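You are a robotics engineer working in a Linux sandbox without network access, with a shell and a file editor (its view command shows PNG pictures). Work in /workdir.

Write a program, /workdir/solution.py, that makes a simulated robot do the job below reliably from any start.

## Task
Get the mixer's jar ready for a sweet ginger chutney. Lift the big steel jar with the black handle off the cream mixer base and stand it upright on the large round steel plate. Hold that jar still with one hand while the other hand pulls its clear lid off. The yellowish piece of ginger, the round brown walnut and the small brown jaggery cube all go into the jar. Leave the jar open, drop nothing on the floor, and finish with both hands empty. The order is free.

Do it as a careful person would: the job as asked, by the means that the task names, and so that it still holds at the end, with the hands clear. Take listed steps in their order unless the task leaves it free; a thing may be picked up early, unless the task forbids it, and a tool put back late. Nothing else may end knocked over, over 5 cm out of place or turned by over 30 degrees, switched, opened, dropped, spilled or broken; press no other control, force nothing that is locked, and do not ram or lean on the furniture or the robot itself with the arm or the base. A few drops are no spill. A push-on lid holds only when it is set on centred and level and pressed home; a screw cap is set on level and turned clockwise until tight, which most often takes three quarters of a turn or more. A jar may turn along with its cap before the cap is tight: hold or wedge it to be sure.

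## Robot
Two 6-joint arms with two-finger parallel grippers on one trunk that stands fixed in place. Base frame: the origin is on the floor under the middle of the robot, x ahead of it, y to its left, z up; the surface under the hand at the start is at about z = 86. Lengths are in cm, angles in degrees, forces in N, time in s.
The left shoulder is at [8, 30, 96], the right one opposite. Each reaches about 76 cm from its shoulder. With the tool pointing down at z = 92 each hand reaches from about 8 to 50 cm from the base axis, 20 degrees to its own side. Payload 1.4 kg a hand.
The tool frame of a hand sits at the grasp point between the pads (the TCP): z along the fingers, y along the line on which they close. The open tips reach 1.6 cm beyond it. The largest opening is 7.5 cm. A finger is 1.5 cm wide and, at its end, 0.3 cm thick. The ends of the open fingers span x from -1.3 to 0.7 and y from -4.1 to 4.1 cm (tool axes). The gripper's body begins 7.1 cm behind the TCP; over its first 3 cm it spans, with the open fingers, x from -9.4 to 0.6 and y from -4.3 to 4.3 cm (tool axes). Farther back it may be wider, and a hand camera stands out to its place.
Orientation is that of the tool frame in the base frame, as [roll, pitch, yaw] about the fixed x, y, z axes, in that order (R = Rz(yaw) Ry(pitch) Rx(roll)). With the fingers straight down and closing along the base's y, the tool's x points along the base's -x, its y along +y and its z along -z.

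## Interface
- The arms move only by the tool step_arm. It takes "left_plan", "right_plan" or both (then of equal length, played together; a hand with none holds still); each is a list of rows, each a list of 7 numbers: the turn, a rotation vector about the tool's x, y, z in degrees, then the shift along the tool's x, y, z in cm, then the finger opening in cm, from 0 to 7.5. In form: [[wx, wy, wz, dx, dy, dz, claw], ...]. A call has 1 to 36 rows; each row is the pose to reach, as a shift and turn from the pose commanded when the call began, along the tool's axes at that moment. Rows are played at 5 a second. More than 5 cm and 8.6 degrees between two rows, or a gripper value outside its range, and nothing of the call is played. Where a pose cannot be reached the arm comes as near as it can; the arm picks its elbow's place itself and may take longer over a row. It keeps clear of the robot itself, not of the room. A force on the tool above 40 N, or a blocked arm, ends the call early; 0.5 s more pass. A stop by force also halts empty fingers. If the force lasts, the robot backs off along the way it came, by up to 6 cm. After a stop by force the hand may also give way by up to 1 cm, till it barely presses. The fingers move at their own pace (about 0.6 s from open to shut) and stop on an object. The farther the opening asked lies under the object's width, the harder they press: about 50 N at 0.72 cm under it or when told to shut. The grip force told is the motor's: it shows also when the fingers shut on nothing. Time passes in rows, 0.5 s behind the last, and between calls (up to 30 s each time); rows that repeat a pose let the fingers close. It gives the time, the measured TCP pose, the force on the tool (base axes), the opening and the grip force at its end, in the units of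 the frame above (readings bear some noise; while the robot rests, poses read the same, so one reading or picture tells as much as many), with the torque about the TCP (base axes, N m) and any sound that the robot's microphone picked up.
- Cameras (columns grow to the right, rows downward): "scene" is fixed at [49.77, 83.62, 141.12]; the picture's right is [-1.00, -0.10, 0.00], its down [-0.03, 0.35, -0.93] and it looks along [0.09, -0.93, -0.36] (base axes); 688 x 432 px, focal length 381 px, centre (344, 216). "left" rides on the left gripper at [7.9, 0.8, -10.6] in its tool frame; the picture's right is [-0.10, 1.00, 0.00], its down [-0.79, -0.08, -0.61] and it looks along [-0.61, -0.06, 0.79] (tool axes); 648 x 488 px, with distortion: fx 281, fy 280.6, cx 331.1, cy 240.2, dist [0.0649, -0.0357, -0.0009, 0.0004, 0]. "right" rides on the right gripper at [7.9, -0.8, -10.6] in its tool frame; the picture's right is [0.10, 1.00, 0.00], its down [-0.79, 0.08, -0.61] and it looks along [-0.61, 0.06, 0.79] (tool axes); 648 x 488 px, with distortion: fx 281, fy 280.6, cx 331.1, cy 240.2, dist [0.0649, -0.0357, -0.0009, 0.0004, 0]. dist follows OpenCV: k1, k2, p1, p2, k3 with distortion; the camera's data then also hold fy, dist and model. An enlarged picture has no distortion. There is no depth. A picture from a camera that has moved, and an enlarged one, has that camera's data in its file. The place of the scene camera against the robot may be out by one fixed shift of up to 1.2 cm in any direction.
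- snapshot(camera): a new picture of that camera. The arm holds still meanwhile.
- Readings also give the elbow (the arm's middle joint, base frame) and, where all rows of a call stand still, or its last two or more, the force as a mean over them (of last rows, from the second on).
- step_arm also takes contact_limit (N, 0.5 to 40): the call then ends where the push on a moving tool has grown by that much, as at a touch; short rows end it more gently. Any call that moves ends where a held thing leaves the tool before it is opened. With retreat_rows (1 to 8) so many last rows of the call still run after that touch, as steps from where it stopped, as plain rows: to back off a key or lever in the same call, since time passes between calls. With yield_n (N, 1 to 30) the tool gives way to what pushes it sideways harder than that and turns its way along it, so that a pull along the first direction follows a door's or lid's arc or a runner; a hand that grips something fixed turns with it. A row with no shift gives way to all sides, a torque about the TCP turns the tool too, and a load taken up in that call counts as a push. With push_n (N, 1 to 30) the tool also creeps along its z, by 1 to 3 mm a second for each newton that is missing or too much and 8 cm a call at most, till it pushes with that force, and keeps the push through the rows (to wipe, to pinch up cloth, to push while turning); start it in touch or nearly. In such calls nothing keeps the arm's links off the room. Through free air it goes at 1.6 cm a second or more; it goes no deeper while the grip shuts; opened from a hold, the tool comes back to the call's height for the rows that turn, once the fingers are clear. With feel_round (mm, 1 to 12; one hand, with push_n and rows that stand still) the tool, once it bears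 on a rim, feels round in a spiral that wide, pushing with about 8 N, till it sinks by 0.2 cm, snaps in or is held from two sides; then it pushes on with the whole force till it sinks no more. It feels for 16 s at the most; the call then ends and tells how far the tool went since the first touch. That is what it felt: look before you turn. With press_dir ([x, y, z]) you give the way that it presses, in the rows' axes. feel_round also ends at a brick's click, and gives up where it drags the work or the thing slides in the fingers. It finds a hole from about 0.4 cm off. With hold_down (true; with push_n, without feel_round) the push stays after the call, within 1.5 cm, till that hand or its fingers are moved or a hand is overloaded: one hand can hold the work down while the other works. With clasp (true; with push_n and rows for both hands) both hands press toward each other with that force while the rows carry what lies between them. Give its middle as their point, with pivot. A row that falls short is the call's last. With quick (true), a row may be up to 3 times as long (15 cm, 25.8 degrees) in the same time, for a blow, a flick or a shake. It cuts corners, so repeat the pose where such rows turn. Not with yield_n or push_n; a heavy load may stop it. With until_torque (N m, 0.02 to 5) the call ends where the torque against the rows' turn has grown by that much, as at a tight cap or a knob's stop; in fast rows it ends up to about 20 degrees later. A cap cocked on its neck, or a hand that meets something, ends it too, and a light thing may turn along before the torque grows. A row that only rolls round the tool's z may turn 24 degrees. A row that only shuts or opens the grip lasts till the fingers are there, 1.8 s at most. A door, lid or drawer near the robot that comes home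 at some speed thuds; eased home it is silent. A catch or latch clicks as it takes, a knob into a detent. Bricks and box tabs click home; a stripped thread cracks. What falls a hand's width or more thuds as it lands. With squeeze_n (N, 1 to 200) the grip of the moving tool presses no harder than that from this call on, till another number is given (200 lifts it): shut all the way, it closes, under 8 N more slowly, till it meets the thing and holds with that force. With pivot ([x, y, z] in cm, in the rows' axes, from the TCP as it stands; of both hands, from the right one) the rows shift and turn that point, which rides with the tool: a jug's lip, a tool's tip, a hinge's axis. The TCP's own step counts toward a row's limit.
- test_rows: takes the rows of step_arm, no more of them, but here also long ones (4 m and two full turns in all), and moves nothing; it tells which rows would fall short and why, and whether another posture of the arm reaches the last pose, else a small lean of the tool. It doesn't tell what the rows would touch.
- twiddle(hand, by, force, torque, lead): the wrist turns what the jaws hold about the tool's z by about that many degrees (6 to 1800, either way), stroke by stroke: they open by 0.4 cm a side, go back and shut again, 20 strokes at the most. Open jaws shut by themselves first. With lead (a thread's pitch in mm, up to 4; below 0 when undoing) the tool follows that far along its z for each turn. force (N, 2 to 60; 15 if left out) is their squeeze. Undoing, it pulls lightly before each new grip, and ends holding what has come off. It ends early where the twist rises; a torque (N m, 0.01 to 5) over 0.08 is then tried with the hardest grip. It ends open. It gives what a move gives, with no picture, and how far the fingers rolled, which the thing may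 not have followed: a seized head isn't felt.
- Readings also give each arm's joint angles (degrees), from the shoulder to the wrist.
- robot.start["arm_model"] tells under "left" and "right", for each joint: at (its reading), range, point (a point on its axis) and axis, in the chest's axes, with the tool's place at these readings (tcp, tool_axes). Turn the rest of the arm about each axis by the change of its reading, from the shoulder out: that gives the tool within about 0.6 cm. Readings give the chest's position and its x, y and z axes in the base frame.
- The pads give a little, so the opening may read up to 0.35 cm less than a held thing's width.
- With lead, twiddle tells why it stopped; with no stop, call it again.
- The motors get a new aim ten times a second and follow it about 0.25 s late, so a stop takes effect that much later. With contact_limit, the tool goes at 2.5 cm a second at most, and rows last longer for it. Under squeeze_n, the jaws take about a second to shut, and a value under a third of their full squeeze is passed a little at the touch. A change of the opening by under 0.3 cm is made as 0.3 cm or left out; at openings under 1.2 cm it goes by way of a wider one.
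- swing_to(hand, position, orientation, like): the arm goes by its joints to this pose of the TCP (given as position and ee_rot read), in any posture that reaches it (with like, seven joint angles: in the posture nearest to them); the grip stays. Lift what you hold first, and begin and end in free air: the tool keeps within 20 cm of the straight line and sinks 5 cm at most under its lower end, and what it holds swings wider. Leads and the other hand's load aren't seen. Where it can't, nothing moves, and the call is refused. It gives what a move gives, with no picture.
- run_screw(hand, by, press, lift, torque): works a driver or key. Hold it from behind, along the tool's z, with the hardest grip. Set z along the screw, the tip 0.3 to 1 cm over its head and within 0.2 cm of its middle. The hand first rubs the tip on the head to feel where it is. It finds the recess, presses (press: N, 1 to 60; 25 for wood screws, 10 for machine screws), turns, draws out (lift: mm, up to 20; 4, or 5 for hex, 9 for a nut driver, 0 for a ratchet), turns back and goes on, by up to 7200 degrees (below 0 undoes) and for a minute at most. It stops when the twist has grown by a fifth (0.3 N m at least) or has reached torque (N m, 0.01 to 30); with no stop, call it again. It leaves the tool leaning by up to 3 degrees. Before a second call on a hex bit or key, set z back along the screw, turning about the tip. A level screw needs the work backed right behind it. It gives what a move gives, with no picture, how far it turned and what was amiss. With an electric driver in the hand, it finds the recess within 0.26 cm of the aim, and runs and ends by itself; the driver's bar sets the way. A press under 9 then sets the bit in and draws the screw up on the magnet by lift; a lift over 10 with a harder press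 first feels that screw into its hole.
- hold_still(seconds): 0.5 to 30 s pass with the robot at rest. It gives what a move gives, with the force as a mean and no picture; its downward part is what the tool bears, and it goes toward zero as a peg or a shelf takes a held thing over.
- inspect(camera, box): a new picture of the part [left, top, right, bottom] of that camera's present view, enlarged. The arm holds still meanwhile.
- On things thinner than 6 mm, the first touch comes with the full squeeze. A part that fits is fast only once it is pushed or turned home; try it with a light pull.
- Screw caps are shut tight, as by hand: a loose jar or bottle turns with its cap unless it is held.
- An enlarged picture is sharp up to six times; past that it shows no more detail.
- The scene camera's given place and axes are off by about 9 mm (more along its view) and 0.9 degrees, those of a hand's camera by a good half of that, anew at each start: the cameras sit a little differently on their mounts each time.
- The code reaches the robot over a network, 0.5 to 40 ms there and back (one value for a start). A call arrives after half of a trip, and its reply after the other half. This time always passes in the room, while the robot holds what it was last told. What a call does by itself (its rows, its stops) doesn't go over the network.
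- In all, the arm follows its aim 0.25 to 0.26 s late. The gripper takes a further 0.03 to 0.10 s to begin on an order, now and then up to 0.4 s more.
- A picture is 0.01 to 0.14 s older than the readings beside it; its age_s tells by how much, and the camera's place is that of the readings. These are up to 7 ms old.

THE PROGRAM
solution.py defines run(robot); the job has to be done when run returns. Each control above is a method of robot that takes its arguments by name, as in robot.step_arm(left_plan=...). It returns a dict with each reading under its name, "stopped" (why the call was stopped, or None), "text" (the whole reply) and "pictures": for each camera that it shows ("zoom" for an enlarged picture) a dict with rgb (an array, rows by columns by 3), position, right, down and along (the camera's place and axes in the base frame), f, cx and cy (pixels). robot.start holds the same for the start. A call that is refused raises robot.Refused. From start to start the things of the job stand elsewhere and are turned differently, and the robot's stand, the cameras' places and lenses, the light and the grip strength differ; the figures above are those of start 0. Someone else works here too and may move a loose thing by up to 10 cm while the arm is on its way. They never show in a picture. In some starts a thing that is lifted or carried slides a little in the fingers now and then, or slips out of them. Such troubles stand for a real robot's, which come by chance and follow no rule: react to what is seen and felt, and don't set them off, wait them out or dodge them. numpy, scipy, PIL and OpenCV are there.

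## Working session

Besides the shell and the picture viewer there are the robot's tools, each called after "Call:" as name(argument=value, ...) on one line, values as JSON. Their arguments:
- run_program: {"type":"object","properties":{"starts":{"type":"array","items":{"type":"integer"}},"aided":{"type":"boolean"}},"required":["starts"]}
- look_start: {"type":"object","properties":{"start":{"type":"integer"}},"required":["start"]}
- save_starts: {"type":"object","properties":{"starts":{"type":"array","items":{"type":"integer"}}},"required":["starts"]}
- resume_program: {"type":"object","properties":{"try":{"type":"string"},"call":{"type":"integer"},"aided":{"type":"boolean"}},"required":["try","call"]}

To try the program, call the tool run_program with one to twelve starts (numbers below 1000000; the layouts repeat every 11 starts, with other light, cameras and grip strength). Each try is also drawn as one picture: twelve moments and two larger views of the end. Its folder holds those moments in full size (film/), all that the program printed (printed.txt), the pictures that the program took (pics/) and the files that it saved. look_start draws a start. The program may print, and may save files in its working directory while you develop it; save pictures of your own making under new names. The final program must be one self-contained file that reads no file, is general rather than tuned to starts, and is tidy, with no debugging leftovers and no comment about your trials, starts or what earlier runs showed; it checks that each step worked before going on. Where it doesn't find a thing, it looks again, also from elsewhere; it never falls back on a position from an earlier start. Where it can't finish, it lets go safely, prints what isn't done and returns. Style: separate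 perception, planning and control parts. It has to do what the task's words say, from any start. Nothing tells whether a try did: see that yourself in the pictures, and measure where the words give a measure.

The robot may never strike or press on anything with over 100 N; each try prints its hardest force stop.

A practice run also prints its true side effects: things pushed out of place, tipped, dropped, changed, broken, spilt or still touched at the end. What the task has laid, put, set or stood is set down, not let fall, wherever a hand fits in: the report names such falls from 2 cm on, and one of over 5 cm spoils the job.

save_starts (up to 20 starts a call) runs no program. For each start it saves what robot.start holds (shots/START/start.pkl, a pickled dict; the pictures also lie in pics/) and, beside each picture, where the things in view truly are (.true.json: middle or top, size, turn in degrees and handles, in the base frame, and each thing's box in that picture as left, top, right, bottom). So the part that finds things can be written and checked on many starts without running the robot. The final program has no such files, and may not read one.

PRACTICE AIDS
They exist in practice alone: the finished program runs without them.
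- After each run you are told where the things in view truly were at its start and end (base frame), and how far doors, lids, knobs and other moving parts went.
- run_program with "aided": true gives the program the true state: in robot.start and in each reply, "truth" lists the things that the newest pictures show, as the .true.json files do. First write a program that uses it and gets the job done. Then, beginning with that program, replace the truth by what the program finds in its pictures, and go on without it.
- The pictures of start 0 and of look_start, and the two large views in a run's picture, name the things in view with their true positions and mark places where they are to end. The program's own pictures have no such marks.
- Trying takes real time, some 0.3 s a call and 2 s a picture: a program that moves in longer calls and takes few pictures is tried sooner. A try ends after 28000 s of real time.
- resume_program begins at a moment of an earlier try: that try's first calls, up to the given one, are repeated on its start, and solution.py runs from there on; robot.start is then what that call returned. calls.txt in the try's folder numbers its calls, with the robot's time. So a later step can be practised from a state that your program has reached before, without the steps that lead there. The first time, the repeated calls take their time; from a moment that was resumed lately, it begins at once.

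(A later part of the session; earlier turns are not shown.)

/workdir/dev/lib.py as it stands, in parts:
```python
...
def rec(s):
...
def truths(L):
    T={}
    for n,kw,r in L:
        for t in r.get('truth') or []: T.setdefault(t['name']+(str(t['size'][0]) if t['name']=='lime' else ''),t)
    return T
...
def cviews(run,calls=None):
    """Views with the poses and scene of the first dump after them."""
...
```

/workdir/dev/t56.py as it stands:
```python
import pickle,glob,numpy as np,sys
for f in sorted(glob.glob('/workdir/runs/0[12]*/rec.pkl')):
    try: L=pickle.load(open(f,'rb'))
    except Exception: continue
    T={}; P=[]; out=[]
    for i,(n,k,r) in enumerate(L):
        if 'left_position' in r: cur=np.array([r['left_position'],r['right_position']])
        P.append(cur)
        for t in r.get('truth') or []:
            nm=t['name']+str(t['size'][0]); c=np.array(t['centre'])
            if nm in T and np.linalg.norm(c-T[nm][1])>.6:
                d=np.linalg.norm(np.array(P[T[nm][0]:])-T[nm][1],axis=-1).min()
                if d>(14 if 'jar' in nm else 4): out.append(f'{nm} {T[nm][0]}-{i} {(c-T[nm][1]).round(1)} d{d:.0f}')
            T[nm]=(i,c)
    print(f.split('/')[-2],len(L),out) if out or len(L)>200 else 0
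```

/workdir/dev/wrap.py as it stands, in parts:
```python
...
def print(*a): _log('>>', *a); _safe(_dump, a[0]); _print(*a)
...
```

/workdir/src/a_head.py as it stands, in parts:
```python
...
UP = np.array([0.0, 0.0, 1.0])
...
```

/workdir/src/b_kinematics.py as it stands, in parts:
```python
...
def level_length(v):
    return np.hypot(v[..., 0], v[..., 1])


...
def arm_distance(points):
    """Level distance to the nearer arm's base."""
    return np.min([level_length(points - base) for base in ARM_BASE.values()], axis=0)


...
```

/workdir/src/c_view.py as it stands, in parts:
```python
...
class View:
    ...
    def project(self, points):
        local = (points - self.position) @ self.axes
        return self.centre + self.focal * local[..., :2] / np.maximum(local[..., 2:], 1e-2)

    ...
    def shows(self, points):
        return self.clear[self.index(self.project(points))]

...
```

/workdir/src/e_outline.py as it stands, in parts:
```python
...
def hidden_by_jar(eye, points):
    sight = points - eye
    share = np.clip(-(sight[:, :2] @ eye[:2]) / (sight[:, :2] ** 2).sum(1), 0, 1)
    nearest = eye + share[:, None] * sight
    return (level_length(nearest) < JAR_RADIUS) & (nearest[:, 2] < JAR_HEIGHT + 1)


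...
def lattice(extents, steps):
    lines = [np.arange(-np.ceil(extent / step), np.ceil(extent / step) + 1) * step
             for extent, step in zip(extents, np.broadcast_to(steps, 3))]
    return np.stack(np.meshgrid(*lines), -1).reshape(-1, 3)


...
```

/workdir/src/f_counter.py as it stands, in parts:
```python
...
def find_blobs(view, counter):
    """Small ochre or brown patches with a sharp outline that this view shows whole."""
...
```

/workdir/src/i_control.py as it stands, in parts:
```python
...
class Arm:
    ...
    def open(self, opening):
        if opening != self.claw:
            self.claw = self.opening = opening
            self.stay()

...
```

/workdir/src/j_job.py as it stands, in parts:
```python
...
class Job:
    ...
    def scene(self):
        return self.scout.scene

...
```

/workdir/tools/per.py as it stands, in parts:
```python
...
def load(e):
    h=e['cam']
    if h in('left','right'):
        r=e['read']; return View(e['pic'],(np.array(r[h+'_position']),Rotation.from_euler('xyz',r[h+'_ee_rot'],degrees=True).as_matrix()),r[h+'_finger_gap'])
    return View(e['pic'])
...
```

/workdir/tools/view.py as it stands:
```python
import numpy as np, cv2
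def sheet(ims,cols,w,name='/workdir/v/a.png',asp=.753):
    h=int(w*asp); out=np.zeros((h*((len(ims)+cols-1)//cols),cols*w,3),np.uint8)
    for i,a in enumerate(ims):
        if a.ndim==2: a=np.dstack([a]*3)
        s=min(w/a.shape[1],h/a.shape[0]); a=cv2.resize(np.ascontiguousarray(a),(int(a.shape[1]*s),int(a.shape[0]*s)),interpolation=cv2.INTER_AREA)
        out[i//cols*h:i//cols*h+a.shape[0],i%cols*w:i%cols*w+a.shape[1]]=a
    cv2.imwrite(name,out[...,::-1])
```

```bash
cd /workdir/dev && sed -i "s/str(t\['size'\]\[0\])/str(t.get('size',[0])[0])/; s/for t in r.get('truth') or \[\]:/for t in [t for t in r.get('truth') or [] if 'centre' in t]:/" t56.py && python t56.py | cut -c1-200
```

```text
015_start11 47 ['lime half4.6 36-36 [ 6.  -0.4  0. ] d38', 'lime half4.6 36-37 [-6.   0.4  0. ] d43', 'lime half4.6 37-37 [ 6.  -0.4  0. ] d38', 'lime half4.6 37-38 [-6.   0.4  0. ] d39', 'lime half4.
015_start12 47 ['lime half4.6 36-36 [ 6.  -0.1  0. ] d38', 'lime half4.6 36-37 [-6.   0.1  0. ] d43', 'lime half4.6 37-37 [ 6.  -0.1  0. ] d38', 'lime half4.6 37-38 [-6.   0.1  0. ] d40', 'lime half4.
015_start13 47 ['lime half4.6 36-36 [5.9 0.5 0. ] d36', 'lime half4.6 36-37 [-5.9 -0.5  0. ] d42', 'lime half4.6 37-37 [5.9 0.5 0. ] d36', 'lime half4.6 37-38 [-5.9 -0.5  0. ] d42', 'lime half4.6 40-4
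015_start15 47 ['lime half4.6 38-38 [ 6.  -0.7  0. ] d34', 'lime half4.6 38-39 [-6.   0.7  0. ] d39', 'lime half4.6 39-39 [ 6.  -0.7  0. ] d34', 'lime half4.6 39-40 [-6.   0.7  0. ] d36', 'lime half4.
015_start16 47 ['lime half4.6 36-36 [6.  0.4 0. ] d28', 'lime half4.6 36-37 [-6.  -0.4  0. ] d33', 'lime half4.6 37-37 [6.  0.4 0. ] d28', 'lime half4.6 37-38 [-6.  -0.4  0. ] d33', 'lime half4.6 40-4
015_start17 47 ['lime half4.6 38-38 [3.8 4.7 0. ] d38', 'lime half4.6 38-39 [-3.8 -4.7  0. ] d42', 'lime half4.6 39-39 [3.8 4.7 0. ] d38', 'lime half4.6 39-40 [-3.8 -4.7  0. ] d30', 'lime half4.6 40-4
015_start18 47 ['lime half4.6 36-36 [6.  0.2 0. ] d39', 'lime half4.6 36-37 [-6.  -0.2  0. ] d44', 'lime half4.6 37-37 [6.  0.2 0. ] d39', 'lime half4.6 37-38 [-6.  -0.2  0. ] d37', 'lime half4.6 38-3
015_start19 47 ['lime half4.6 36-36 [ 6.  -0.7  0. ] d37', 'lime half4.6 36-37 [-6.   0.7  0. ] d42', 'lime half4.6 37-37 [ 6.  -0.7  0. ] d37', 'lime half4.6 37-40 [-6.   0.7  0. ] d41', 'lime half4.
015_start20 47 ['lime half4.6 38-38 [ 6.  -0.2  0. ] d32', 'lime half4.6 38-39 [-6.   0.2  0. ] d37', 'lime half4.6 39-39 [ 6.  -0.2  0. ] d32', 'lime half4.6 39-40 [-6.   0.2  0. ] d30', 'lime half4.
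015_start21 47 ['lime half4.6 36-36 [6.  0.1 0. ] d38', 'lime half4.6 36-37 [-6.  -0.1  0. ] d43', 'lime half4.6 37-37 [6.  0.1 0. ] d38', 'lime half4.6 37-38 [-6.  -0.1  0. ] d39', 'lime half4.6 38-3Traceback (most recent call last):
  File "/workdir/dev/t56.py", line 7, in <module>
    if 'left_position' in r: cur=np.array([r['left_position'],r['right_position']])
                                                              ~^^^^^^^^^^^^^^^^^^
KeyError: 'right_position'
```

```bash
cd /workdir/dev && sed -i "s/if 'left_position' in r:/if 'left_position' in r and 'right_position' in r:/; s/if 'centre' in t\]/if 'centre' in t and 'half' not in t['name']]/" t56.py && python t56.py | cut -c1-160
```

```text
Traceback (most recent call last):
  File "/workdir/dev/t56.py", line 7, in <module>
    if 'left_position' in r and 'right_position' in r: cur=np.array([r['left_position'],r['right_position']])
                                                           ~~~~~~~~^^^^^^^^^^^^^^^^^^^^^^^^^^^^^^^^^^^^^^^^^^
ValueError: setting an array element with a sequence. The requested array has an inhomogeneous shape after 1 dimensions. The detected shape was (2,) + inhomogeneous part.
```

```bash
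cd /workdir/dev && sed -i "s/if 'left_position' in r and 'right_position' in r:/if r.get('left_position') is not None and r.get('right_position') is not None:/" t56.py && python t56.py 2>&1| cut -c1-160
```

```text
Traceback (most recent call last):
  File "/workdir/dev/t56.py", line 7, in <module>
    if r.get('left_position') is not None and r.get('right_position') is not None: cur=np.array([r['left_position'],r['right_position']])
                                                                                       ~~~~~~~~^^^^^^^^^^^^^^^^^^^^^^^^^^^^^^^^^^^^^^^^^^
ValueError: setting an array element with a sequence. The requested array has an inhomogeneous shape after 1 dimensions. The detected shape was (2,) + inhomogen
```

```bash
cd /workdir/dev && python - <<'E'
import pickle,glob
for f in sorted(glob.glob('/workdir/runs/0[12]*/rec.pkl')):
    L=pickle.load(open(f,'rb'))
    for i,(n,k,r) in enumerate(L):
        for key in('left_position','right_position'):
            if key in r and (not isinstance(r[key],list) or len(r[key])!=3): print(f,i,n,key,repr(r[key])[:200]); break
E
```

```text
/workdir/runs/016_start12/rec.pkl 1 snapshot left_position array([ 25.07362058,  46.21344668, 115.31614776])
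/workdir/runs/016_start12/rec.pkl 2 snapshot left_position array([ 37.29805834,  50.90666621, 116.89657803])
/workdir/runs/016_start12/rec.pkl 3 snapshot left_position array([ 40.8689805 ,  29.15319261, 111.42741765])
/workdir/runs/016_start12/rec.pkl 4 snapshot left_position array([ 40.61825636,  32.68847044, 117.29811032])
/workdir/runs/016_start12/rec.pkl 5 snapshot left_position array([ 24.6264298 ,  14.14506591, 115.68940003])
/workdir/runs/016_start12/rec.pkl 6 snapshot left_position array([ 31.18279245,   5.02755777, 116.49685065])
/workdir/runs/016_start12/rec.pkl 7 snapshot left_position array([ 36.94877632,  16.64424583, 112.16126028])
/workdir/runs/016_start12/rec.pkl 8 snapshot left_position array([ 30.17310611,  30.04147496, 115.5718553 ])
/workdir/runs/016_start12/rec.pkl 9 snapshot left_position 0
/workdir/runs/016_start12/rec.pkl 10 snapshot left_position 0
/workdir/runs/016_start12/rec.pkl 11 snapshot left_position 0
/workdir/runs/016_start12/rec.pkl 12 snapshot left_position 0
/workdir/runs/016_start12/rec.pkl 13 snapshot left_position 0
/workdir/runs/016_start12/rec.pkl 14 snapshot left_position 0
/workdir/runs/016_start12/rec.pkl 15 snapshot left_position 0
/workdir/runs/016_start12/rec.pkl 16 snapshot left_position 0
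/workdir/runs/016_start12/rec.pkl 17 snapshot left_position array([ 47.99981016,  -2.51351964, 122.47214475])
/workdir/runs/016_start12/rec.pkl 18 snapshot left_position array([ 47.98743458,  -2.54765899, 122.45843477])
/workdir/runs/016_start12/rec.pkl 19 snapshot left_position 0
/workdir/runs/016_start12/rec.pkl 20 snapshot left_position 0
/workdir/runs/016_start12/rec.pkl 21 snapshot left_position array([ 23.96612693,  46.9567131 , 115.08985942])
/workdir/runs/016_start12/rec.pkl 22 snapshot left_position array([ 36.70077504,  52.09724699, 116.46883746])
/workdir/runs/016_start12/rec.pkl 23 snapshot left_position array([ 40.6218627 ,  30.56570292, 110.96754662])
/workdir/runs/016_start12/rec.pkl 24 snapshot left_position array([ 40.26369689,  34.067516  , 117.24086162])
/workdir/runs/016_start12/rec.pkl 25 snapshot left_position array([ 25.23172554,  15.2831654 , 115.33333164])
/workdir/runs/016_start12/rec.pkl 26 snapshot left_position array([ 31.74846456,   6.33070774, 116.54877947])
/workdir/runs/016_start12/rec.pkl 27 snapshot left_position array([ 37.05577769,  17.96602747, 111.52572909])
/workdir/runs/016_start12/rec.pkl 28 snapshot left_position array([ 29.94314885,  31.39934568, 115.35173815])
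/workdir/runs/016_start12/rec.pkl 29 snapshot left_position 0
/workdir/runs/016_start12/rec.pkl 30 snapshot left_position 0
/workdir/runs/016_start12/rec.pkl 31 snapshot left_position 0
/workdir/runs/016_start12/rec.pkl 32 snapshot left_position 0
/workdir/runs/016_start12/rec.pkl 33 snapshot left_position 0
/workdir/runs/016_start12/rec.pkl 34 snapshot left_position 0
/workdir/runs/016_start12/rec.pkl 35 snapshot left_position 0
/workdir/runs/016_start12/rec.pkl 36 snapshot left_position 0
/workdir/runs/016_start12/rec.pkl 37 snapshot left_position array([ 43.32744757,  15.36613806, 104.57144676])
/workdir/runs/016_start12/rec.pkl 38 snapshot left_position 0
/workdir/runs/016_start12/rec.pkl 39 snapshot left_position 0
/workdir/runs/016_start12/rec.pkl 40 snapshot left_position array([ 36.42363782,  18.0055178 , 110.58302709])
/workdir/runs/016_start12/rec.pkl 41 snapshot left_position array([ 45.63023823,   3.35384916, 103.92777063])
/workdir/runs/016_start12/rec.pkl 42 snapshot left_position array([ 48.10562976,  23.53447543, 105.62482747])
/workdir/runs/016_start12/rec.pkl 43 snapshot left_position array([ 48.20747523,  40.54869921, 105.95155405])
/workdir/runs/016_start12/rec.pkl 44 snapshot left_position array([ 47.82307142,  57.02692578, 104.12499707])
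/workdir/runs/016_start12/rec.pkl 45 snapshot left_position array([ 43.49589905,  68.96952474, 106.86341051])
/workdir/runs/016_start12/rec.pkl 46 snapshot left_position 0
/workdir/runs/016_start12/rec.pkl 47 snapshot left_position 0
/workdir/runs/016_start12/rec.pkl 48 snapshot left_position 0
/workdir/runs/016_start12/rec.pkl 49 snapshot left_position 0
/workdir/runs/016_start12/rec.pkl 50 snapshot left_position 0
/workdir/runs/016_start12/rec.pkl 51 snapshot left_position array([ 47.89396264,  16.87098271, 108.23721267])
/workdir/runs/016_start12/rec.pkl 52 snapshot left_position array([ 44.98510898,  10.01699098, 108.69091591])
/workdir/runs/016_start12/rec.pkl 53 snapshot left_position 0
/workdir/runs/016_start12/rec.pkl 54 snapshot left_position 0
/workdir/runs/016_start12/rec.pkl 55 snapshot left_position array([48.59381958, 18.25422607, 97.12314417])
/workdir/runs/016_start12/rec.pkl 56 snapshot left_position array([ 45.32021041,   3.53039728, 104.15180674])
/workdir/runs/016_start12/rec.pkl 57 snapshot left_position array([ 48.10048966,  23.55175413, 105.79827214])
/workdir/runs/016_start12/rec.pkl 58 snapshot left_position array([ 48.18386786,  40.66118076, 105.84712023])
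/workdir/runs/016_start12/rec.pkl 59 snapshot left_position array([ 47.98324577,  57.28241653, 104.46879772])
/workdir/runs/016_start12/rec.pkl 60 snapshot left_position array([ 43.47468527,  69.21188705, 107.01966692])
/workdir/runs/016_start12/rec.pkl 61 snapshot left_position 0
/workdir/runs/016_start12/rec.pkl 62 snapshot left_position 0
/workdir/runs/016_start12/rec.pkl 63 snapshot left_position 0
/workdir/runs/016_start12/rec.pkl 64 snapshot left_position 0
/workdir/runs/016_start12/rec.pkl 65 snapshot left_position 0
/workdir/runs/016_start12/rec.pkl 66 snapshot left_position array([ 47.84595064,  16.88830386, 108.7199648 ])
/workdir/runs/016_start12/rec.pkl 67 snapshot left_position array([ 45.15653724,   9.94282857, 108.93515679])
/workdir/runs/016_start12/rec.pkl 68 snapshot left_position 0
/workdir/runs/016_start12/rec.pkl 69 snapshot left_position 0
/workdir/runs/016_start12/rec.pkl 70 snapshot left_position array([ 24.07776633,  46.81288109, 115.51760236])
/workdir/runs/016_start12/rec.pkl 71 snapshot left_position array([ 36.645336  ,  51.85722494, 116.93828346])
/workdir/runs/016_start12/rec.pkl 72 snapshot left_position array([ 40.47944205,  30.30376609, 111.29847565])
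/workdir/runs/017_start11/rec.pkl 4 snapshot left_position array([ 25.15291513,  46.19007238, 115.18894357])
/workdir/runs/017_start11/rec.pkl 6 snapshot left_position array([ 37.44293031,  51.02288985, 116.94391722])
/workdir/runs/017_start11/rec.pkl 8 snapshot left_position array([ 40.81456104,  29.10339287, 111.28019729])
/workdir/runs/017_start11/rec.pkl 10 snapshot left_position array([ 40.5989968 ,  32.68009021, 117.33110968])
/workdir/runs/017_start11/rec.pkl 12 snapshot left_position array([ 24.5867288 ,  14.30813688, 115.54858827])
/workdir/runs/017_start11/rec.pkl 14 snapshot left_position array([ 31.06857653,   5.03899202, 116.42257269])
/workdir/runs/017_start11/rec.pkl 16 snapshot left_position array([ 36.82064566,  16.65008098, 112.03585021])
/workdir/runs/017_start11/rec.pkl 18 snapshot left_position array([ 30.20028385,  29.97163462, 115.46405919])
/workdir/runs/017_start11/rec.pkl 20 snapshot left_position 0
/workdir/runs/017_start11/rec.pkl 22 snapshot left_position 0
/workdir/runs/017_start11/rec.pkl 24 snapshot left_position 0
/workdir/runs/017_start11/rec.pkl 26 snapshot left_position 0
/workdir/runs/017_start11/rec.pkl 28 snapshot left_position 0
/workdir/runs/017_start11/rec.pkl 30 snapshot left_position 0
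/workdir/runs/017_start11/rec.pkl 32 snapshot left_position 0
/workdir/runs/017_start11/rec.pkl 34 snapshot left_position 0
/workdir/runs/017_start11/rec.pkl 36 snapshot left_position array([ 48.80285264,  -1.03888319, 123.09685111])
/workdir/runs/017_start11/rec.pkl 38 snapshot left_position array([ 37.57351676, -13.29275443, 121.75571645])
/workdir/runs/017_start11/rec.pkl 41 snapshot left_position 0
/workdir/runs/017_start11/rec.pkl 43 snapshot left_position 0
/workdir/runs/017_start11/rec.pkl 46 snapshot left_position array([ 41.15238466,   8.76671784, 108.01143716])
/workdir/runs/017_start11/rec.pkl 49 snapshot left_position 0
/workdir/runs/017_start11/rec.pkl 52 snapshot left_position 0
/workdir/runs/017_start11/rec.pkl 61 snapshot left_position array([ 34.39553624,  12.40432183, 114.79060474])
/workdir/runs/017_start11/rec.pkl 70 snapshot left_position array([ 44.38095432,   4.27062149, 106.90408521])
/workdir/runs/017_start11/rec.pkl 72 snapshot left_position array([ 46.59019612,  20.71384306, 108.17816296])
/workdir/runs/017_start11/rec.pkl 74 snapshot left_position array([ 47.97394   ,  37.50908555, 108.5586828 ])
/workdir/runs/017_start11/rec.pkl 76 snapshot left_position array([ 48.4459046 ,  54.13025883, 106.91877576])
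/workdir/runs/017_start11/rec.pkl 78 snapshot left_position array([ 44.48184971,  66.0860544 , 110.12371137])
/workdir/runs/017_start11/rec.pkl 82 snapshot left_position 0
/workdir/runs/017_start11/rec.pkl 84 snapshot left_position 0
/workdir/runs/017_start11/rec.pkl 86 snapshot left_position 0
/workdir/runs/017_start11/rec.pkl 88 snapshot left_position 0
/workdir/runs/017_start11/rec.pkl 90 snapshot left_position 0
/workdir/runs/017_start11/rec.pkl 93 snapshot left_position array([ 44.19413778,  12.91748249, 110.36155368])
/workdir/runs/017_start11/rec.pkl 95 snapshot left_position array([ 39.30977023,   3.99214942, 110.2814148 ])
/workdir/runs/017_start11/rec.pkl 98 snapshot left_position 0
/workdir/runs/017_start11/rec.pkl 100 snapshot left_position 0
/workdir/runs/017_start11/rec.pkl 103 snapshot left_position array([ 51.66933165,  31.53416592, 101.14115132])
/workdir/runs/017_start11/rec.pkl 105 snapshot left_position array([52.5746382 , 31.62457722, 95.93495441])
/workdir/runs/017_start11/rec.pkl 112 snapshot left_position 0
/workdir/runs/017_start11/rec.pkl 119 snapshot left_position array([ 59.20208116,  16.25317283, 104.77885038])
/workdir/runs/017_start11/rec.pkl 121 snapshot left_position array([66.36550932, 15.86908736, 96.9130606 ])
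/workdir/runs/017_start11/rec.pkl 131 snapshot left_position array([ 60.31797904,  15.58888864, 106.57462249])
/workdir/runs/017_start11/rec.pkl 133 snapshot left_position array([63.08990713, 13.08753704, 96.26770204])
/workdir/runs/017_start11/rec.pkl 140 snapshot left_position 0
/workdir/runs/017_start11/rec.pkl 143 snapshot left_position 0
/workdir/runs/017_start11/rec.pkl 145 snapshot left_position 0
/workdir/runs/017_start11/rec.pkl 149 snapshot left_position 0
/workdir/runs/017_start11/rec.pkl 159 snapshot left_position array([70.12307419, 15.83760477, 97.30808274])
/workdir/runs/017_start11/rec.pkl 170 snapshot left_position array([64.03937567, 16.930573  , 99.70374086])
/workdir/runs/017_start11/rec.pkl 180 snapshot left_position array([ 58.66861307,  20.30910695, 101.08365072])
/workdir/runs/017_start11/rec.pkl 182 snapshot left_position array([60.30261469, 23.06747205, 96.26552982])
/workdir/runs/017_start11/rec.pkl 184 snapshot left_position array([58.62495124, 18.02080809, 94.69488103])
/workdir/runs/017_start11/rec.pkl 186 snapshot left_position array([60.32794936, 23.03062953, 96.46671662])
/workdir/runs/017_start11/rec.pkl 193 snapshot left_position 0
/workdir/runs/017_start11/rec.pkl 196 snapshot left_position 0
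/workdir/runs/017_start11/rec.pkl 198 snapshot left_position 0
/workdir/runs/017_start11/rec.pkl 202 snapshot left_position 0
/workdir/runs/017_start11/rec.pkl 212 snapshot left_position array([ 46.80886733,   7.88348888, 108.47899479])
/workdir/runs/017_start11/rec.pkl 214 snapshot left_position array([ 41.3618114 ,  -0.49886421, 108.4120342 ])
/workdir/runs/017_start11/rec.pkl 217 snapshot left_position 0
/workdir/runs/017_start11/rec.pkl 219 snapshot left_position 0
/workdir/runs/017_start11/rec.pkl 222 snapshot left_position array([ 39.43376385,   8.46093719, 105.93411423])
/workdir/runs/017_start11/rec.pkl 225 snapshot left_position 0
/workdir/runs/017_start11/rec.pkl 228 snapshot left_position array([46.31218422, -1.19752397, 95.14904717])
/workdir/runs/017_start11/rec.pkl 240 snapshot left_position 0
/workdir/runs/017_start11/rec.pkl 250 snapshot left_position array([ 44.26406875,   4.72106745, 107.44002391])
/workdir/runs/017_start11/rec.pkl 252 snapshot left_position array([ 46.36119422,  20.88390606, 109.00016783])
/workdir/runs/017_start11/rec.pkl 254 snapshot left_position array([ 47.7791966 ,  37.62485516, 109.08359826])
/workdir/runs/017_start11/rec.pkl 256 snapshot left_position array([ 47.96262988,  53.95481446, 107.24236747])
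/workdir/runs/017_start11/rec.pkl 258 snapshot left_position array([ 43.98849496,  65.67122037, 110.70113556])
/workdir/runs/017_start11/rec.pkl 261 snapshot left_position 0
/workdir/runs/017_start11/rec.pkl 263 snapshot left_position 0
/workdir/runs/017_start11/rec.pkl 265 snapshot left_position 0
/workdir/runs/017_start11/rec.pkl 267 snapshot left_position 0
/workdir/runs/017_start11/rec.pkl 269 snapshot left_position 0
/workdir/runs/017_start11/rec.pkl 272 snapshot left_position array([ 44.15231278,  12.83656526, 111.10463874])
/workdir/runs/017_start11/rec.pkl 274 snapshot left_position array([ 39.32429035,   4.04293348, 111.02844014])
/workdir/runs/017_start11/rec.pkl 277 snapshot left_position 0
/workdir/runs/017_start11/rec.pkl 279 snapshot left_position 0
/workdir/runs/017_start11/rec.pkl 282 snapshot left_position array([ 26.26554285,  46.01288252, 116.15878473])
/workdir/runs/017_start11/rec.pkl 284 snapshot left_position array([ 38.18387376,  50.52204096, 118.20675735])
/workdir/runs/017_start11/rec.pkl 286 snapshot left_position array([ 41.38586899,  28.35117974, 112.71298931])
/workdir/runs/017_start11/rec.pkl 288 snapshot left_position array([ 41.26850176,  31.91185905, 118.32196147])
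/workdir/runs/017_start11/rec.pkl 290 snapshot left_position array([ 24.95270907,  13.12046326, 116.45263543])
/workdir/runs/017_start11/rec.pkl 292 snapshot left_position array([ 31.1906737 ,   3.90846017, 117.53933173])
/workdir/runs/017_start11/rec.pkl 294 snapshot left_position array([ 37.45493342,  15.71061026, 112.9034244 ])
/workdir/runs/017_start11/rec.pkl 296 snapshot left_position array([ 31.05141213,  29.37941285, 116.38619964])
/workdir/runs/017_start11/rec.pkl 298 snapshot left_position 0
/workdir/runs/017_start11/rec.pkl 300 snapshot left_position 0
/workdir/runs/017_start11/rec.pkl 302 snapshot left_position 0
/workdir/runs/017_start11/rec.pkl 304 snapshot left_position 0
/workdir/runs/017_start11/rec.pkl 306 snapshot left_position 0
/workdir/runs/017_start11/rec.pkl 308 snapshot left_position 0
/workdir/runs/017_start11/rec.pkl 310 snapshot left_position 0
/workdir/runs/017_start11/rec.pkl 312 snapshot left_position 0
/workdir/runs/017_start11/rec.pkl 316 snapshot left_position array([ 43.93832298,   4.43006515, 107.22516922])
/workdir/runs/017_start11/rec.pkl 318 snapshot left_position array([ 46.45767438,  20.79739925, 108.9030354 ])
/workdir/runs/017_start11/rec.pkl 320 snapshot left_position array([ 47.85611921,  37.48299878, 109.14509888])
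< truncated lines 173-404 >
...shot left_position 0
/workdir/runs/017_start17/rec.pkl 46 snapshot left_position array([ 17.13149336,  39.41502982, 108.10745069])
/workdir/runs/017_start17/rec.pkl 49 snapshot left_position 0
/workdir/runs/017_start17/rec.pkl 52 snapshot left_position array([ 18.19393744,  49.94734215, 102.24311689])
/workdir/runs/017_start17/rec.pkl 54 snapshot left_position array([ 27.31822043,  39.34580386, 101.59040898])
/workdir/runs/017_start17/rec.pkl 57 snapshot left_position 0
/workdir/runs/017_start17/rec.pkl 59 snapshot left_position 0
/workdir/runs/017_start17/rec.pkl 62 snapshot left_position array([ 43.3715234 ,  35.74180996, 111.64361669])
/workdir/runs/017_start17/rec.pkl 71 snapshot left_position 0
/workdir/runs/017_start17/rec.pkl 80 snapshot left_position array([ 56.11911391,  20.17891654, 106.87611133])
/workdir/runs/017_start17/rec.pkl 82 snapshot left_position array([ 41.97838456,  31.17381585, 108.20184746])
/workdir/runs/017_start17/rec.pkl 84 snapshot left_position array([ 28.63729559,  36.72080053, 107.98425636])
/workdir/runs/017_start17/rec.pkl 86 snapshot left_position array([ 15.34497431,  48.54222335, 108.00586365])
/workdir/runs/017_start17/rec.pkl 88 snapshot left_position array([  4.59634226,  61.33848202, 107.95383932])
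/workdir/runs/017_start17/rec.pkl 90 snapshot left_position array([ -8.215235  ,  73.16838405, 106.3888765 ])
/workdir/runs/017_start17/rec.pkl 92 snapshot left_position array([-18.15009865,  78.59798756, 110.31633622])
/workdir/runs/017_start17/rec.pkl 95 snapshot left_position array([ 16.7412179 ,  43.90283935, 105.76724922])
/workdir/runs/017_start17/rec.pkl 97 snapshot left_position array([ 21.81623876,  37.77673125, 105.3049704 ])
/workdir/runs/017_start17/rec.pkl 100 snapshot left_position 0
/workdir/runs/017_start17/rec.pkl 102 snapshot left_position 0
/workdir/runs/017_start17/rec.pkl 105 snapshot left_position array([ 22.19010371,  49.72454766, 107.65878858])
/workdir/runs/017_start17/rec.pkl 116 snapshot left_position array([ 18.26829302,  44.0717408 , 106.36402041])
/workdir/runs/017_start17/rec.pkl 118 snapshot left_position array([ 22.91582779,  37.71740731, 105.89949218])
/workdir/runs/017_start17/rec.pkl 121 snapshot left_position 0
/workdir/runs/017_start17/rec.pkl 123 snapshot left_position 0
/workdir/runs/017_start17/rec.pkl 126 snapshot left_position array([ 26.13377974,  46.26718335, 115.65245096])
/workdir/runs/017_start17/rec.pkl 128 snapshot left_position array([ 38.3334154 ,  51.11068086, 117.70528787])
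/workdir/runs/017_start17/rec.pkl 130 snapshot left_position array([ 41.37179281,  28.56390192, 112.06479641])
/workdir/runs/017_start17/rec.pkl 132 snapshot left_position array([ 41.33984993,  32.16213674, 117.8421968 ])
/workdir/runs/017_start17/rec.pkl 134 snapshot left_position array([ 25.08360725,  13.21971527, 116.30787361])
/workdir/runs/017_start17/rec.pkl 136 snapshot left_position array([ 31.26982803,   3.74026072, 117.08760065])
/workdir/runs/017_start17/rec.pkl 138 snapshot left_position array([ 37.49826046,  15.81826629, 112.34917434])
/workdir/runs/017_start17/rec.pkl 140 snapshot left_position array([ 31.27327927,  29.49572505, 115.97892226])
/workdir/runs/017_start17/rec.pkl 142 snapshot left_position 0
/workdir/runs/017_start17/rec.pkl 144 snapshot left_position 0
/workdir/runs/017_start17/rec.pkl 146 snapshot left_position 0
/workdir/runs/017_start17/rec.pkl 148 snapshot left_position 0
/workdir/runs/017_start17/rec.pkl 150 snapshot left_position 0
/workdir/runs/017_start17/rec.pkl 152 snapshot left_position 0
/workdir/runs/017_start17/rec.pkl 154 snapshot left_position 0
/workdir/runs/017_start17/rec.pkl 156 snapshot left_position 0
/workdir/runs/017_start17/rec.pkl 160 snapshot left_position array([ 56.19628694,  20.55595982, 106.99938879])
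/workdir/runs/017_start17/rec.pkl 162 snapshot left_position array([ 41.84895219,  31.07516881, 108.41699895])
/workdir/runs/017_start17/rec.pkl 164 snapshot left_position array([ 29.48870432,  31.61883892, 105.78514657])
/workdir/runs/017_start17/rec.pkl 166 snapshot left_position array([ 15.32086017,  48.71568296, 108.30831396])
/workdir/runs/017_start17/rec.pkl 168 snapshot left_position array([  4.35637553,  61.36609437, 108.04216932])
/workdir/runs/017_start17/rec.pkl 170 snapshot left_position array([ -8.45579156,  73.08009665, 106.6085452 ])
/workdir/runs/017_start17/rec.pkl 172 snapshot left_position array([-18.50970853,  78.31302722, 110.38979487])
/workdir/runs/017_start17/rec.pkl 175 snapshot left_position array([ 18.17409974,  43.93954756, 106.43543154])
/workdir/runs/017_start17/rec.pkl 177 snapshot left_position array([ 22.7730967 ,  38.0706974 , 105.99006914])
/workdir/runs/017_start17/rec.pkl 180 snapshot left_position 0
/workdir/runs/017_start17/rec.pkl 182 snapshot left_position 0
/workdir/runs/017_start17/rec.pkl 185 snapshot left_position array([ 12.5660757 ,  52.60050111, 100.33751349])
/workdir/runs/017_start17/rec.pkl 187 snapshot left_position array([12.11772214, 53.97049752, 95.35792134])
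/workdir/runs/017_start17/rec.pkl 191 snapshot left_position array([ 13.00504951,  52.61195808, 100.24154698])
/workdir/runs/017_start17/rec.pkl 193 snapshot left_position array([12.24096034, 53.86826172, 95.56404742])
/workdir/runs/017_start17/rec.pkl 197 snapshot left_position array([ 14.5185122 ,  53.04505277, 100.25629602])
/workdir/runs/017_start17/rec.pkl 200 snapshot left_position array([ 56.26086574,  20.33452923, 106.78823166])
/workdir/runs/017_start17/rec.pkl 202 snapshot left_position array([ 41.97658535,  31.11314363, 108.05987003])
/workdir/runs/017_start17/rec.pkl 204 snapshot left_position array([ 29.57697614,  31.5685006 , 105.73623086])
/workdir/runs/017_start17/rec.pkl 206 snapshot left_position array([ 15.38187056,  48.67456438, 108.19222392])
/workdir/runs/017_start17/rec.pkl 208 snapshot left_position array([  4.38251733,  61.37126411, 107.95634563])
/workdir/runs/017_start17/rec.pkl 210 snapshot left_position array([ -8.38138531,  73.14600528, 106.35676348])
/workdir/runs/017_start17/rec.pkl 212 snapshot left_position array([-18.46550519,  78.41993744, 110.07820641])
/workdir/runs/017_start17/rec.pkl 215 snapshot left_position array([  8.20470414,  78.53193579, 101.17837868])
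/workdir/runs/017_start17/rec.pkl 218 snapshot left_position array([ 26.31433275,  46.47621419, 115.52947361])
/workdir/runs/017_start17/rec.pkl 220 snapshot left_position array([ 38.21513894,  51.15296438, 117.64221671])
/workdir/runs/017_start17/rec.pkl 222 snapshot left_position array([ 41.33482659,  28.62890626, 112.14411171])
/workdir/runs/017_start17/rec.pkl 224 snapshot left_position array([ 41.51976088,  32.20492487, 117.72405118])
/workdir/runs/017_start17/rec.pkl 226 snapshot left_position array([ 25.04888583,  13.21076457, 116.07378986])
/workdir/runs/017_start17/rec.pkl 228 snapshot left_position array([ 31.32235638,   3.76505523, 116.93532282])
/workdir/runs/017_start17/rec.pkl 230 snapshot left_position array([ 37.5913144 ,  16.00985722, 112.22930708])
/workdir/runs/017_start17/rec.pkl 232 snapshot left_position array([ 31.12644148,  29.60933813, 115.91088498])
/workdir/runs/017_start17/rec.pkl 234 snapshot left_position 0
/workdir/runs/017_start17/rec.pkl 236 snapshot left_position 0
/workdir/runs/017_start17/rec.pkl 238 snapshot left_position 0
/workdir/runs/017_start17/rec.pkl 240 snapshot left_position 0
/workdir/runs/017_start17/rec.pkl 242 snapshot left_position 0
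/workdir/runs/017_start17/rec.pkl 244 snapshot left_position 0
/workdir/runs/017_start17/rec.pkl 246 snapshot left_position 0
/workdir/runs/017_start17/rec.pkl 248 snapshot left_position 0
/workdir/runs/017_start17/rec.pkl 252 snapshot left_position array([ 56.04086529,  20.74413775, 106.90835239])
/workdir/runs/017_start17/rec.pkl 254 snapshot left_position array([ 41.93725123,  31.23513306, 108.11102814])
/workdir/runs/017_start17/rec.pkl 256 snapshot left_position array([ 29.64827064,  31.61094372, 105.82513373])
/workdir/runs/017_start17/rec.pkl 258 snapshot left_position array([ 15.43047706,  48.71239122, 108.32789471])
/workdir/runs/017_start17/rec.pkl 260 snapshot left_position array([  4.33818891,  61.49801448, 108.12272679])
/workdir/runs/017_start17/rec.pkl 262 snapshot left_position array([ -8.31914989,  73.26590029, 106.57303137])
/workdir/runs/017_start17/rec.pkl 264 snapshot left_position array([-18.39663131,  78.5874216 , 110.23814229])
/workdir/runs/017_start17/rec.pkl 267 snapshot left_position array([  7.90174148,  78.34471057, 100.95088828])
/workdir/runs/017_start17/rec.pkl 270 snapshot left_position array([ 26.14919805,  46.43723089, 115.70805742])
/workdir/runs/017_start17/rec.pkl 272 snapshot left_position array([ 38.13690755,  51.10536558, 117.83446905])
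/workdir/runs/017_start17/rec.pkl 274 snapshot left_position array([ 41.40348341,  28.65292754, 112.18108405])
/workdir/runs/017_start17/rec.pkl 276 snapshot left_position array([ 41.41031962,  32.12754818, 117.83646745])
/workdir/runs/017_start17/rec.pkl 278 snapshot left_position array([ 24.88920558,  13.24722562, 116.03342553])
/workdir/runs/017_start17/rec.pkl 280 snapshot left_position array([ 31.28838628,   3.88129175, 117.07675895])
/workdir/runs/017_start17/rec.pkl 282 snapshot left_position array([ 37.57404845,  15.85250695, 112.53500023])
/workdir/runs/017_start17/rec.pkl 284 snapshot left_position array([ 31.12816875,  29.54913323, 115.96286105])
/workdir/runs/017_start17/rec.pkl 286 snapshot left_position 0
/workdir/runs/017_start17/rec.pkl 288 snapshot left_position 0
/workdir/runs/017_start17/rec.pkl 290 snapshot left_position 0
/workdir/runs/017_start17/rec.pkl 292 snapshot left_position 0
/workdir/runs/017_start17/rec.pkl 294 snapshot left_position 0
/workdir/runs/017_start17/rec.pkl 296 snapshot left_position 0
/workdir/runs/017_start17/rec.pkl 298 snapshot left_position 0
/workdir/runs/017_start17/rec.pkl 300 snapshot left_position 0
/workdir/runs/017_start17/rec.pkl 304 snapshot left_position array([ 56.07072194,  20.66174346, 106.90049041])
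/workdir/runs/017_start17/rec.pkl 306 snapshot left_position array([ 41.92773081,  31.24590634, 108.31279073])
/workdir/runs/017_start17/rec.pkl 308 snapshot left_position array([ 29.54214952,  31.55636159, 105.99114801])
/workdir/runs/017_start17/rec.pkl 310 snapshot left_position array([ 15.44448442,  48.6081538 , 108.52637379])
/workdir/runs/017_start17/rec.pkl 312 snapshot left_position array([  4.45611153,  61.44191324, 108.26495104])
/workdir/runs/017_start17/rec.pkl 314 snapshot left_position array([ -8.39562716,  73.12252775, 106.65567867])
/workdir/runs/017_start17/rec.pkl 316 snapshot left_position array([-18.46987749,  78.54633404, 110.35808255])
/workdir/runs/017_start17/rec.pkl 319 snapshot left_position array([ 22.23355456,  64.58783087, 100.62393637])
/workdir/runs/017_start17/rec.pkl 321 snapshot left_position array([22.59665809, 65.22404094, 95.86050859])
/workdir/runs/017_start17/rec.pkl 331 snapshot left_position array([ 21.88190317,  65.14252862, 100.92770234])
/workdir/runs/017_start17/rec.pkl 333 snapshot left_position array([22.07556135, 65.02609716, 96.07764742])
/workdir/runs/017_start21/rec.pkl 4 snapshot left_position array([ 25.04170292,  46.21999203, 115.30043884])
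/workdir/runs/017_start21/rec.pkl 6 snapshot left_position array([ 37.43348126,  50.93645916, 116.95922976])
/workdir/runs/017_start21/rec.pkl 8 snapshot left_position array([ 40.88840756,  29.24602148, 111.42312931])
/workdir/runs/017_start21/rec.pkl 10 snapshot left_position array([ 40.51227234,  32.74787215, 117.335562  ])
/workdir/runs/017_start21/rec.pkl 12 snapshot left_position array([ 24.52862064,  14.14474576, 115.72097016])
/workdir/runs/017_start21/rec.pkl 14 snapshot left_position array([ 31.16891561,   4.88090896, 116.61876129])
/workdir/runs/017_start21/rec.pkl 16 snapshot left_position array([ 36.91574623,  16.62797407, 111.96332994])
/workdir/runs/017_start21/rec.pkl 18 snapshot left_position array([ 30.31960106,  30.09950028, 115.63751555])
/workdir/runs/017_start21/rec.pkl 20 snapshot left_position 0
/workdir/runs/017_start21/rec.pkl 22 snapshot left_position 0
/workdir/runs/017_start21/rec.pkl 24 snapshot left_position 0
/workdir/runs/017_start21/rec.pkl 26 snapshot left_position 0
/workdir/runs/017_start21/rec.pkl 28 snapshot left_position 0
/workdir/runs/017_start21/rec.pkl 30 snapshot left_position 0
/workdir/runs/017_start21/rec.pkl 32 snapshot left_position 0
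/workdir/runs/017_start21/rec.pkl 34 snapshot left_position 0
/workdir/runs/017_start21/rec.pkl 36 snapshot left_position array([ 47.99214988,   0.74522687, 120.74235278])
/workdir/runs/017_start21/rec.pkl 37 snapshot left_position array([ 47.99209558,   0.74513687, 120.74235207])
/workdir/runs/017_start21/rec.pkl 40 snapshot left_position 0
/workdir/runs/017_start21/rec.pkl 42 snapshot left_position 0
/workdir/runs/017_start21/rec.pkl 45 snapshot left_position 0
/workdir/runs/017_start21/rec.pkl 55 snapshot left_position array([ 47.68566953,   0.91292032, 121.13268735])
/workdir/runs/017_start21/rec.pkl 56 snapshot left_position array([ 47.6852052 ,   0.91215083, 121.13269349])
/workdir/runs/017_start21/rec.pkl 60 snapshot left_position 0
/workdir/runs/017_start21/rec.pkl 62 snapshot left_position 0
/workdir/runs/017_start21/rec.pkl 65 snapshot left_position 0
/workdir/runs/017_start21/rec.pkl 77 snapshot left_position array([ 46.92250516,   1.65842634, 122.03502123])
/workdir/runs/017_start21/rec.pkl 78 snapshot left_position array([ 46.92307183,   1.65941543, 122.03506765])
/workdir/runs/017_start21/rec.pkl 82 snapshot left_position 0
/workdir/runs/017_start21/rec.pkl 84 snapshot left_position 0
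/workdir/runs/017_start21/rec.pkl 87 snapshot left_position 0
/workdir/runs/017_start21/rec.pkl 98 snapshot left_position array([ 46.80773674,   1.52358271, 122.37697767])
/workdir/runs/017_start21/rec.pkl 99 snapshot left_position array([ 46.80944244,   1.52758631, 122.38009492])
/workdir/runs/017_start21/rec.pkl 103 snapshot left_position 0
/workdir/runs/017_start21/rec.pkl 105 snapshot left_position 0
/workdir/runs/017_start21/rec.pkl 108 snapshot left_position 0
/workdir/runs/017_start21/rec.pkl 118 snapshot left_position array([ 46.3005354 ,   1.61685592, 121.4575179 ])
/workdir/runs/017_start21/rec.pkl 119 snapshot left_position array([ 46.30079056,   1.61708534, 121.45687051])
/workdir/runs/017_start21/rec.pkl 123 snapshot left_position 0
/workdir/runs/017_start21/rec.pkl 125 snapshot left_position 0
/workdir/runs/017_start21/rec.pkl 128 snapshot left_position 0
/workdir/runs/017_start21/rec.pkl 132 snapshot left_position array([ 46.32906435,   0.9770855 , 122.10556132])
/workdir/runs/017_start21/rec.pkl 133 snapshot left_position array([ 46.33078212,   0.98039636, 122.10701075])
/workdir/runs/017_start21/rec.pkl 136 snapshot left_position 0
/workdir/runs/017_start21/rec.pkl 138 snapshot left_position 0
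/workdir/runs/017_start21/rec.pkl 141 snapshot left_position 0
```

```bash
cd /workdir/dev && sed -i "s/if r.get('left_position') is not None and r.get('right_position') is not None:/if n in('start','step_arm'):/" t56.py && python t56.py 2>&1| cut -c1-150 | head -40
```

```text
Traceback (most recent call last):
  File "/workdir/dev/t56.py", line 7, in <module>
    if n in('start','step_arm'): cur=np.array([r['left_position'],r['right_position']])
                                               ~^^^^^^^^^^^^^^^^^
KeyError: 'left_position'
```

```bash
cd /workdir/dev && sed -i "s/if n in('start','step_arm'):/if n in('start','step_arm') and 'left_position' in r:/; s/T={}; P=\[\]; out=\[\]/T={}; P=[]; out=[]; cur=np.zeros((2,3))/" t56.py && python t56.py 2>&1| cut -c1-150 | head -40
```

```text
017_start11 379 []
017_start12 213 []
017_start13 250 []
017_start17 334 []
019_start34 167 ['steel plate25.0 162-163 [ 5.4 -0.1  0. ] d10']
019_start35 222 ['steel plate25.0 115-116 [-2.1  1.8  0. ] d14', 'steel plate25.0 117-118 [-0.5  0.5  0. ] d23', 'big mixer jar18.3 118-119 [-0.9  0.3
019_start38 282 ['walnut3.2 240-241 [-0.4  0.9  0. ] d8', 'jaggery cube2.6 240-241 [-0.9 -0.4  0. ] d9']
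019_start41 248 ['jaggery cube2.6 185-186 [ 2.2 -1.   0. ] d12', 'walnut3.2 206-207 [-0.6  1.8 -0.1] d12']
019_start44 210 ['big mixer jar lid13.8 118-119 [ 1.2 -0.9  0. ] d15', 'big mixer jar lid13.8 121-122 [-11.3  11.4   0.2] d14', 'steel plate25.0 123-1
023_start34 247 []
023_start35 239 []
023_start37 204 []
023_start39 321 []
023_start40 257 []
023_start42 252 ['jaggery cube2.6 208-209 [0.2 0.7 0. ] d10']
023_start43 263 []
023_start44 281 []
025_start35 241 ['walnut3.2 197-198 [ 0.5 -0.7  0. ] d9', 'jaggery cube2.6 197-198 [-0.5  1.5  0. ] d10']
025_start37 272 ['jaggery cube2.6 228-229 [1.1 2.  0. ] d14']
025_start39 462 []
025_start43 296 ['ginger6.8 252-253 [-0.2 -0.6 -0.1] d9']
025_start45 251 []
025_start46 244 ['walnut3.2 200-201 [ 0.5 -0.5  0. ] d9', 'jaggery cube2.6 200-201 [1.7 1.2 0. ] d9']
```

```bash
cd /workdir/dev && cat > t57.py <<'E'
exec(open('/workdir/dev/lib.py').read())
def cov(run,a,b):
    V=cviews(run,set(range(a,b))); S=V[-1].scene; C=S.counter; side=np.cross(UP,C.inward)
    print(run,a,b,len(V))
    for d in range(34,0,-4):
        row=''
        for s in range(90,-70,-2):
            X=(C.edge+d)*C.inward+s*side+87.3*UP
            n=sum(v.shows(X+lattice((2,2,0),2)).all() and not hidden_by_jar(v.position-S.jar.foot,(X-S.jar.foot)[None])[0] for v in V)
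            row+=' ' if arm_distance(X)>80 else 'M' if level_length(X-S.mixer)<12 else 'J' if level_length(X-S.jar.foot)<7 else '.' if n==0 else str(min(n,9))
        print(f'{d:2d}',row)
for x in sys.argv[1:]:
    r,a,b=x.split(':'); cov(r,int(a),int(b))
E
python t57.py 025_start39:251:273 025_start39:273:288 025_start35:199:222 | head -40
```

```text
025_start39 251 273 9
34         333334444222221111.112333333321.......1111222344444333332344            
30        4433344444432222211.111233333321.......1112MMMMMMMMM3333333444           
26      2222444444444333322221111233333321......1112MMMMMMMMMMM33333334444         
22     22222222444443333333222111123333321......1122MMMMMMMMMMMM33333345555        
18    222222222224333333333331111113333321.......233MMMMMMMMMMM3344444455555       
14   222222222222113333333322222112233332JJJJJJ.12233MMMMMMMMM444444444555544      
10  222233332222111122333322222222222332JJJJJJJ122223222MMM2223444444443444444     
 6 22222233333322222222222222222222211112JJJJJJ22221122222222224444443334444444    
 2 2333333333322222222211122222222111111111222222111112222222223344444334444444433 
025_start39 273 288 7
34         333334443333333332322233333322111...122333333322322343333333            
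30        223333334333333333333223332222211....122222MMMMMMMMM3333333333           
26      22222233333433333333333333222222211....12222MMMMMMMMMMM33333333333         
22     33333332233323333333332223333222221.....11222MMMMMMMMMMMM33333333222        
18    222333333332233333333222222233322221.....11113MMMMMMMMMMM3333333222221       
14   222333333332222233332222222222333111JJJJJJ111223MMMMMMMMM233333332211111      
10  333333333322222222222222222222111111JJJJJJJ122222122MMM2222233333222222222     
 6 33333333332222222211112222221111111111JJJJJJ11122111122222222222222222222222    
 2 222233332222222211111111............................112222211112222222222222222 
025_start35 199 222 10
34              323233333333333221122233233433111223344444333244444554444544       
30          32233323343333333333211123332232222112234MMMMMMMMM4444544444454433443  
26       3333332223344444433333332223333222211221124MMMMMMMMMMM43444444445433343334
22     34444333333222344444443333323333322112111223MMMMMMMMMMMM34444444445544333433
18   3333444444444444333344444443323333321JJJ1221335MMMMMMMMMMM34444444445553333334
14 4333333444444444443344444444443333333JJJJJJJ234455MMMMMMMMM333444444444544444444
10 3334444444444444333334444444444444453JJJJJJJ444445555MMM333344555544444333444444
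 6 333333444444443333333344443333333444445JJJJ4444444455444444444344444443333333444
 2 33333333444333333333332222333333333344444444444444434444443333332222333333333334
```

```bash
cd /workdir/dev && cat > t58.py <<'E'
exec(open('/workdir/dev/lib.py').read())
out=[]
for run in ['023_start34','023_start35','023_start40','023_start42','023_start44']+[f'025_start{s}' for s in (35,37,39,43,45,46)]:
    L=pickle.load(open(f'/workdir/runs/{run}/rec.pkl','rb')); tr=open(f'/workdir/runs/{run}/trace.txt').read().split('\n')
    i0=next(int(l.split()[0]) for l in tr if "ADD ['jag" in l); t=truths(L)['jaggery cube']
    for v in cviews(run,set(range(i0,i0+6))):
        B=[b for b in find_blobs(v,v.scene.counter) if level_length(b.centre-t['centre'])<3.5]
        if B:
            c=v.project(B[0].centre).astype(int); k=int(281*2.4/np.linalg.norm(B[0].centre-v.position)); im=cv2.getRectSubPix(v.rgb,(2*k,2*k),(float(c[0]),float(c[1])))[::-1,::-1]
            b=B[0]; out.append((run,t['yaw'],b.frame,b.shape,b.trust,cv2.resize(im,(120,120),interpolation=cv2.INTER_CUBIC)))
print(t)
pickle.dump(out,open('/tmp/cubes.pkl','wb'))
sheet([np.vstack([o[5],cv2.resize(np.repeat(o[3].reshape(33,33,1),3,2).astype(np.uint8)*255,(120,120),interpolation=0)]) for o in out],11,120)
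E
python t58.py | head
```

```text
{'name': 'jaggery cube', 'centre': [47.9, 39.2, 87.1], 'size': [2.6, 2.2, 2.2], 'yaw': -59.0, 'tilt': 0, 'foot_top_z': [86.0, 88.2]}
```

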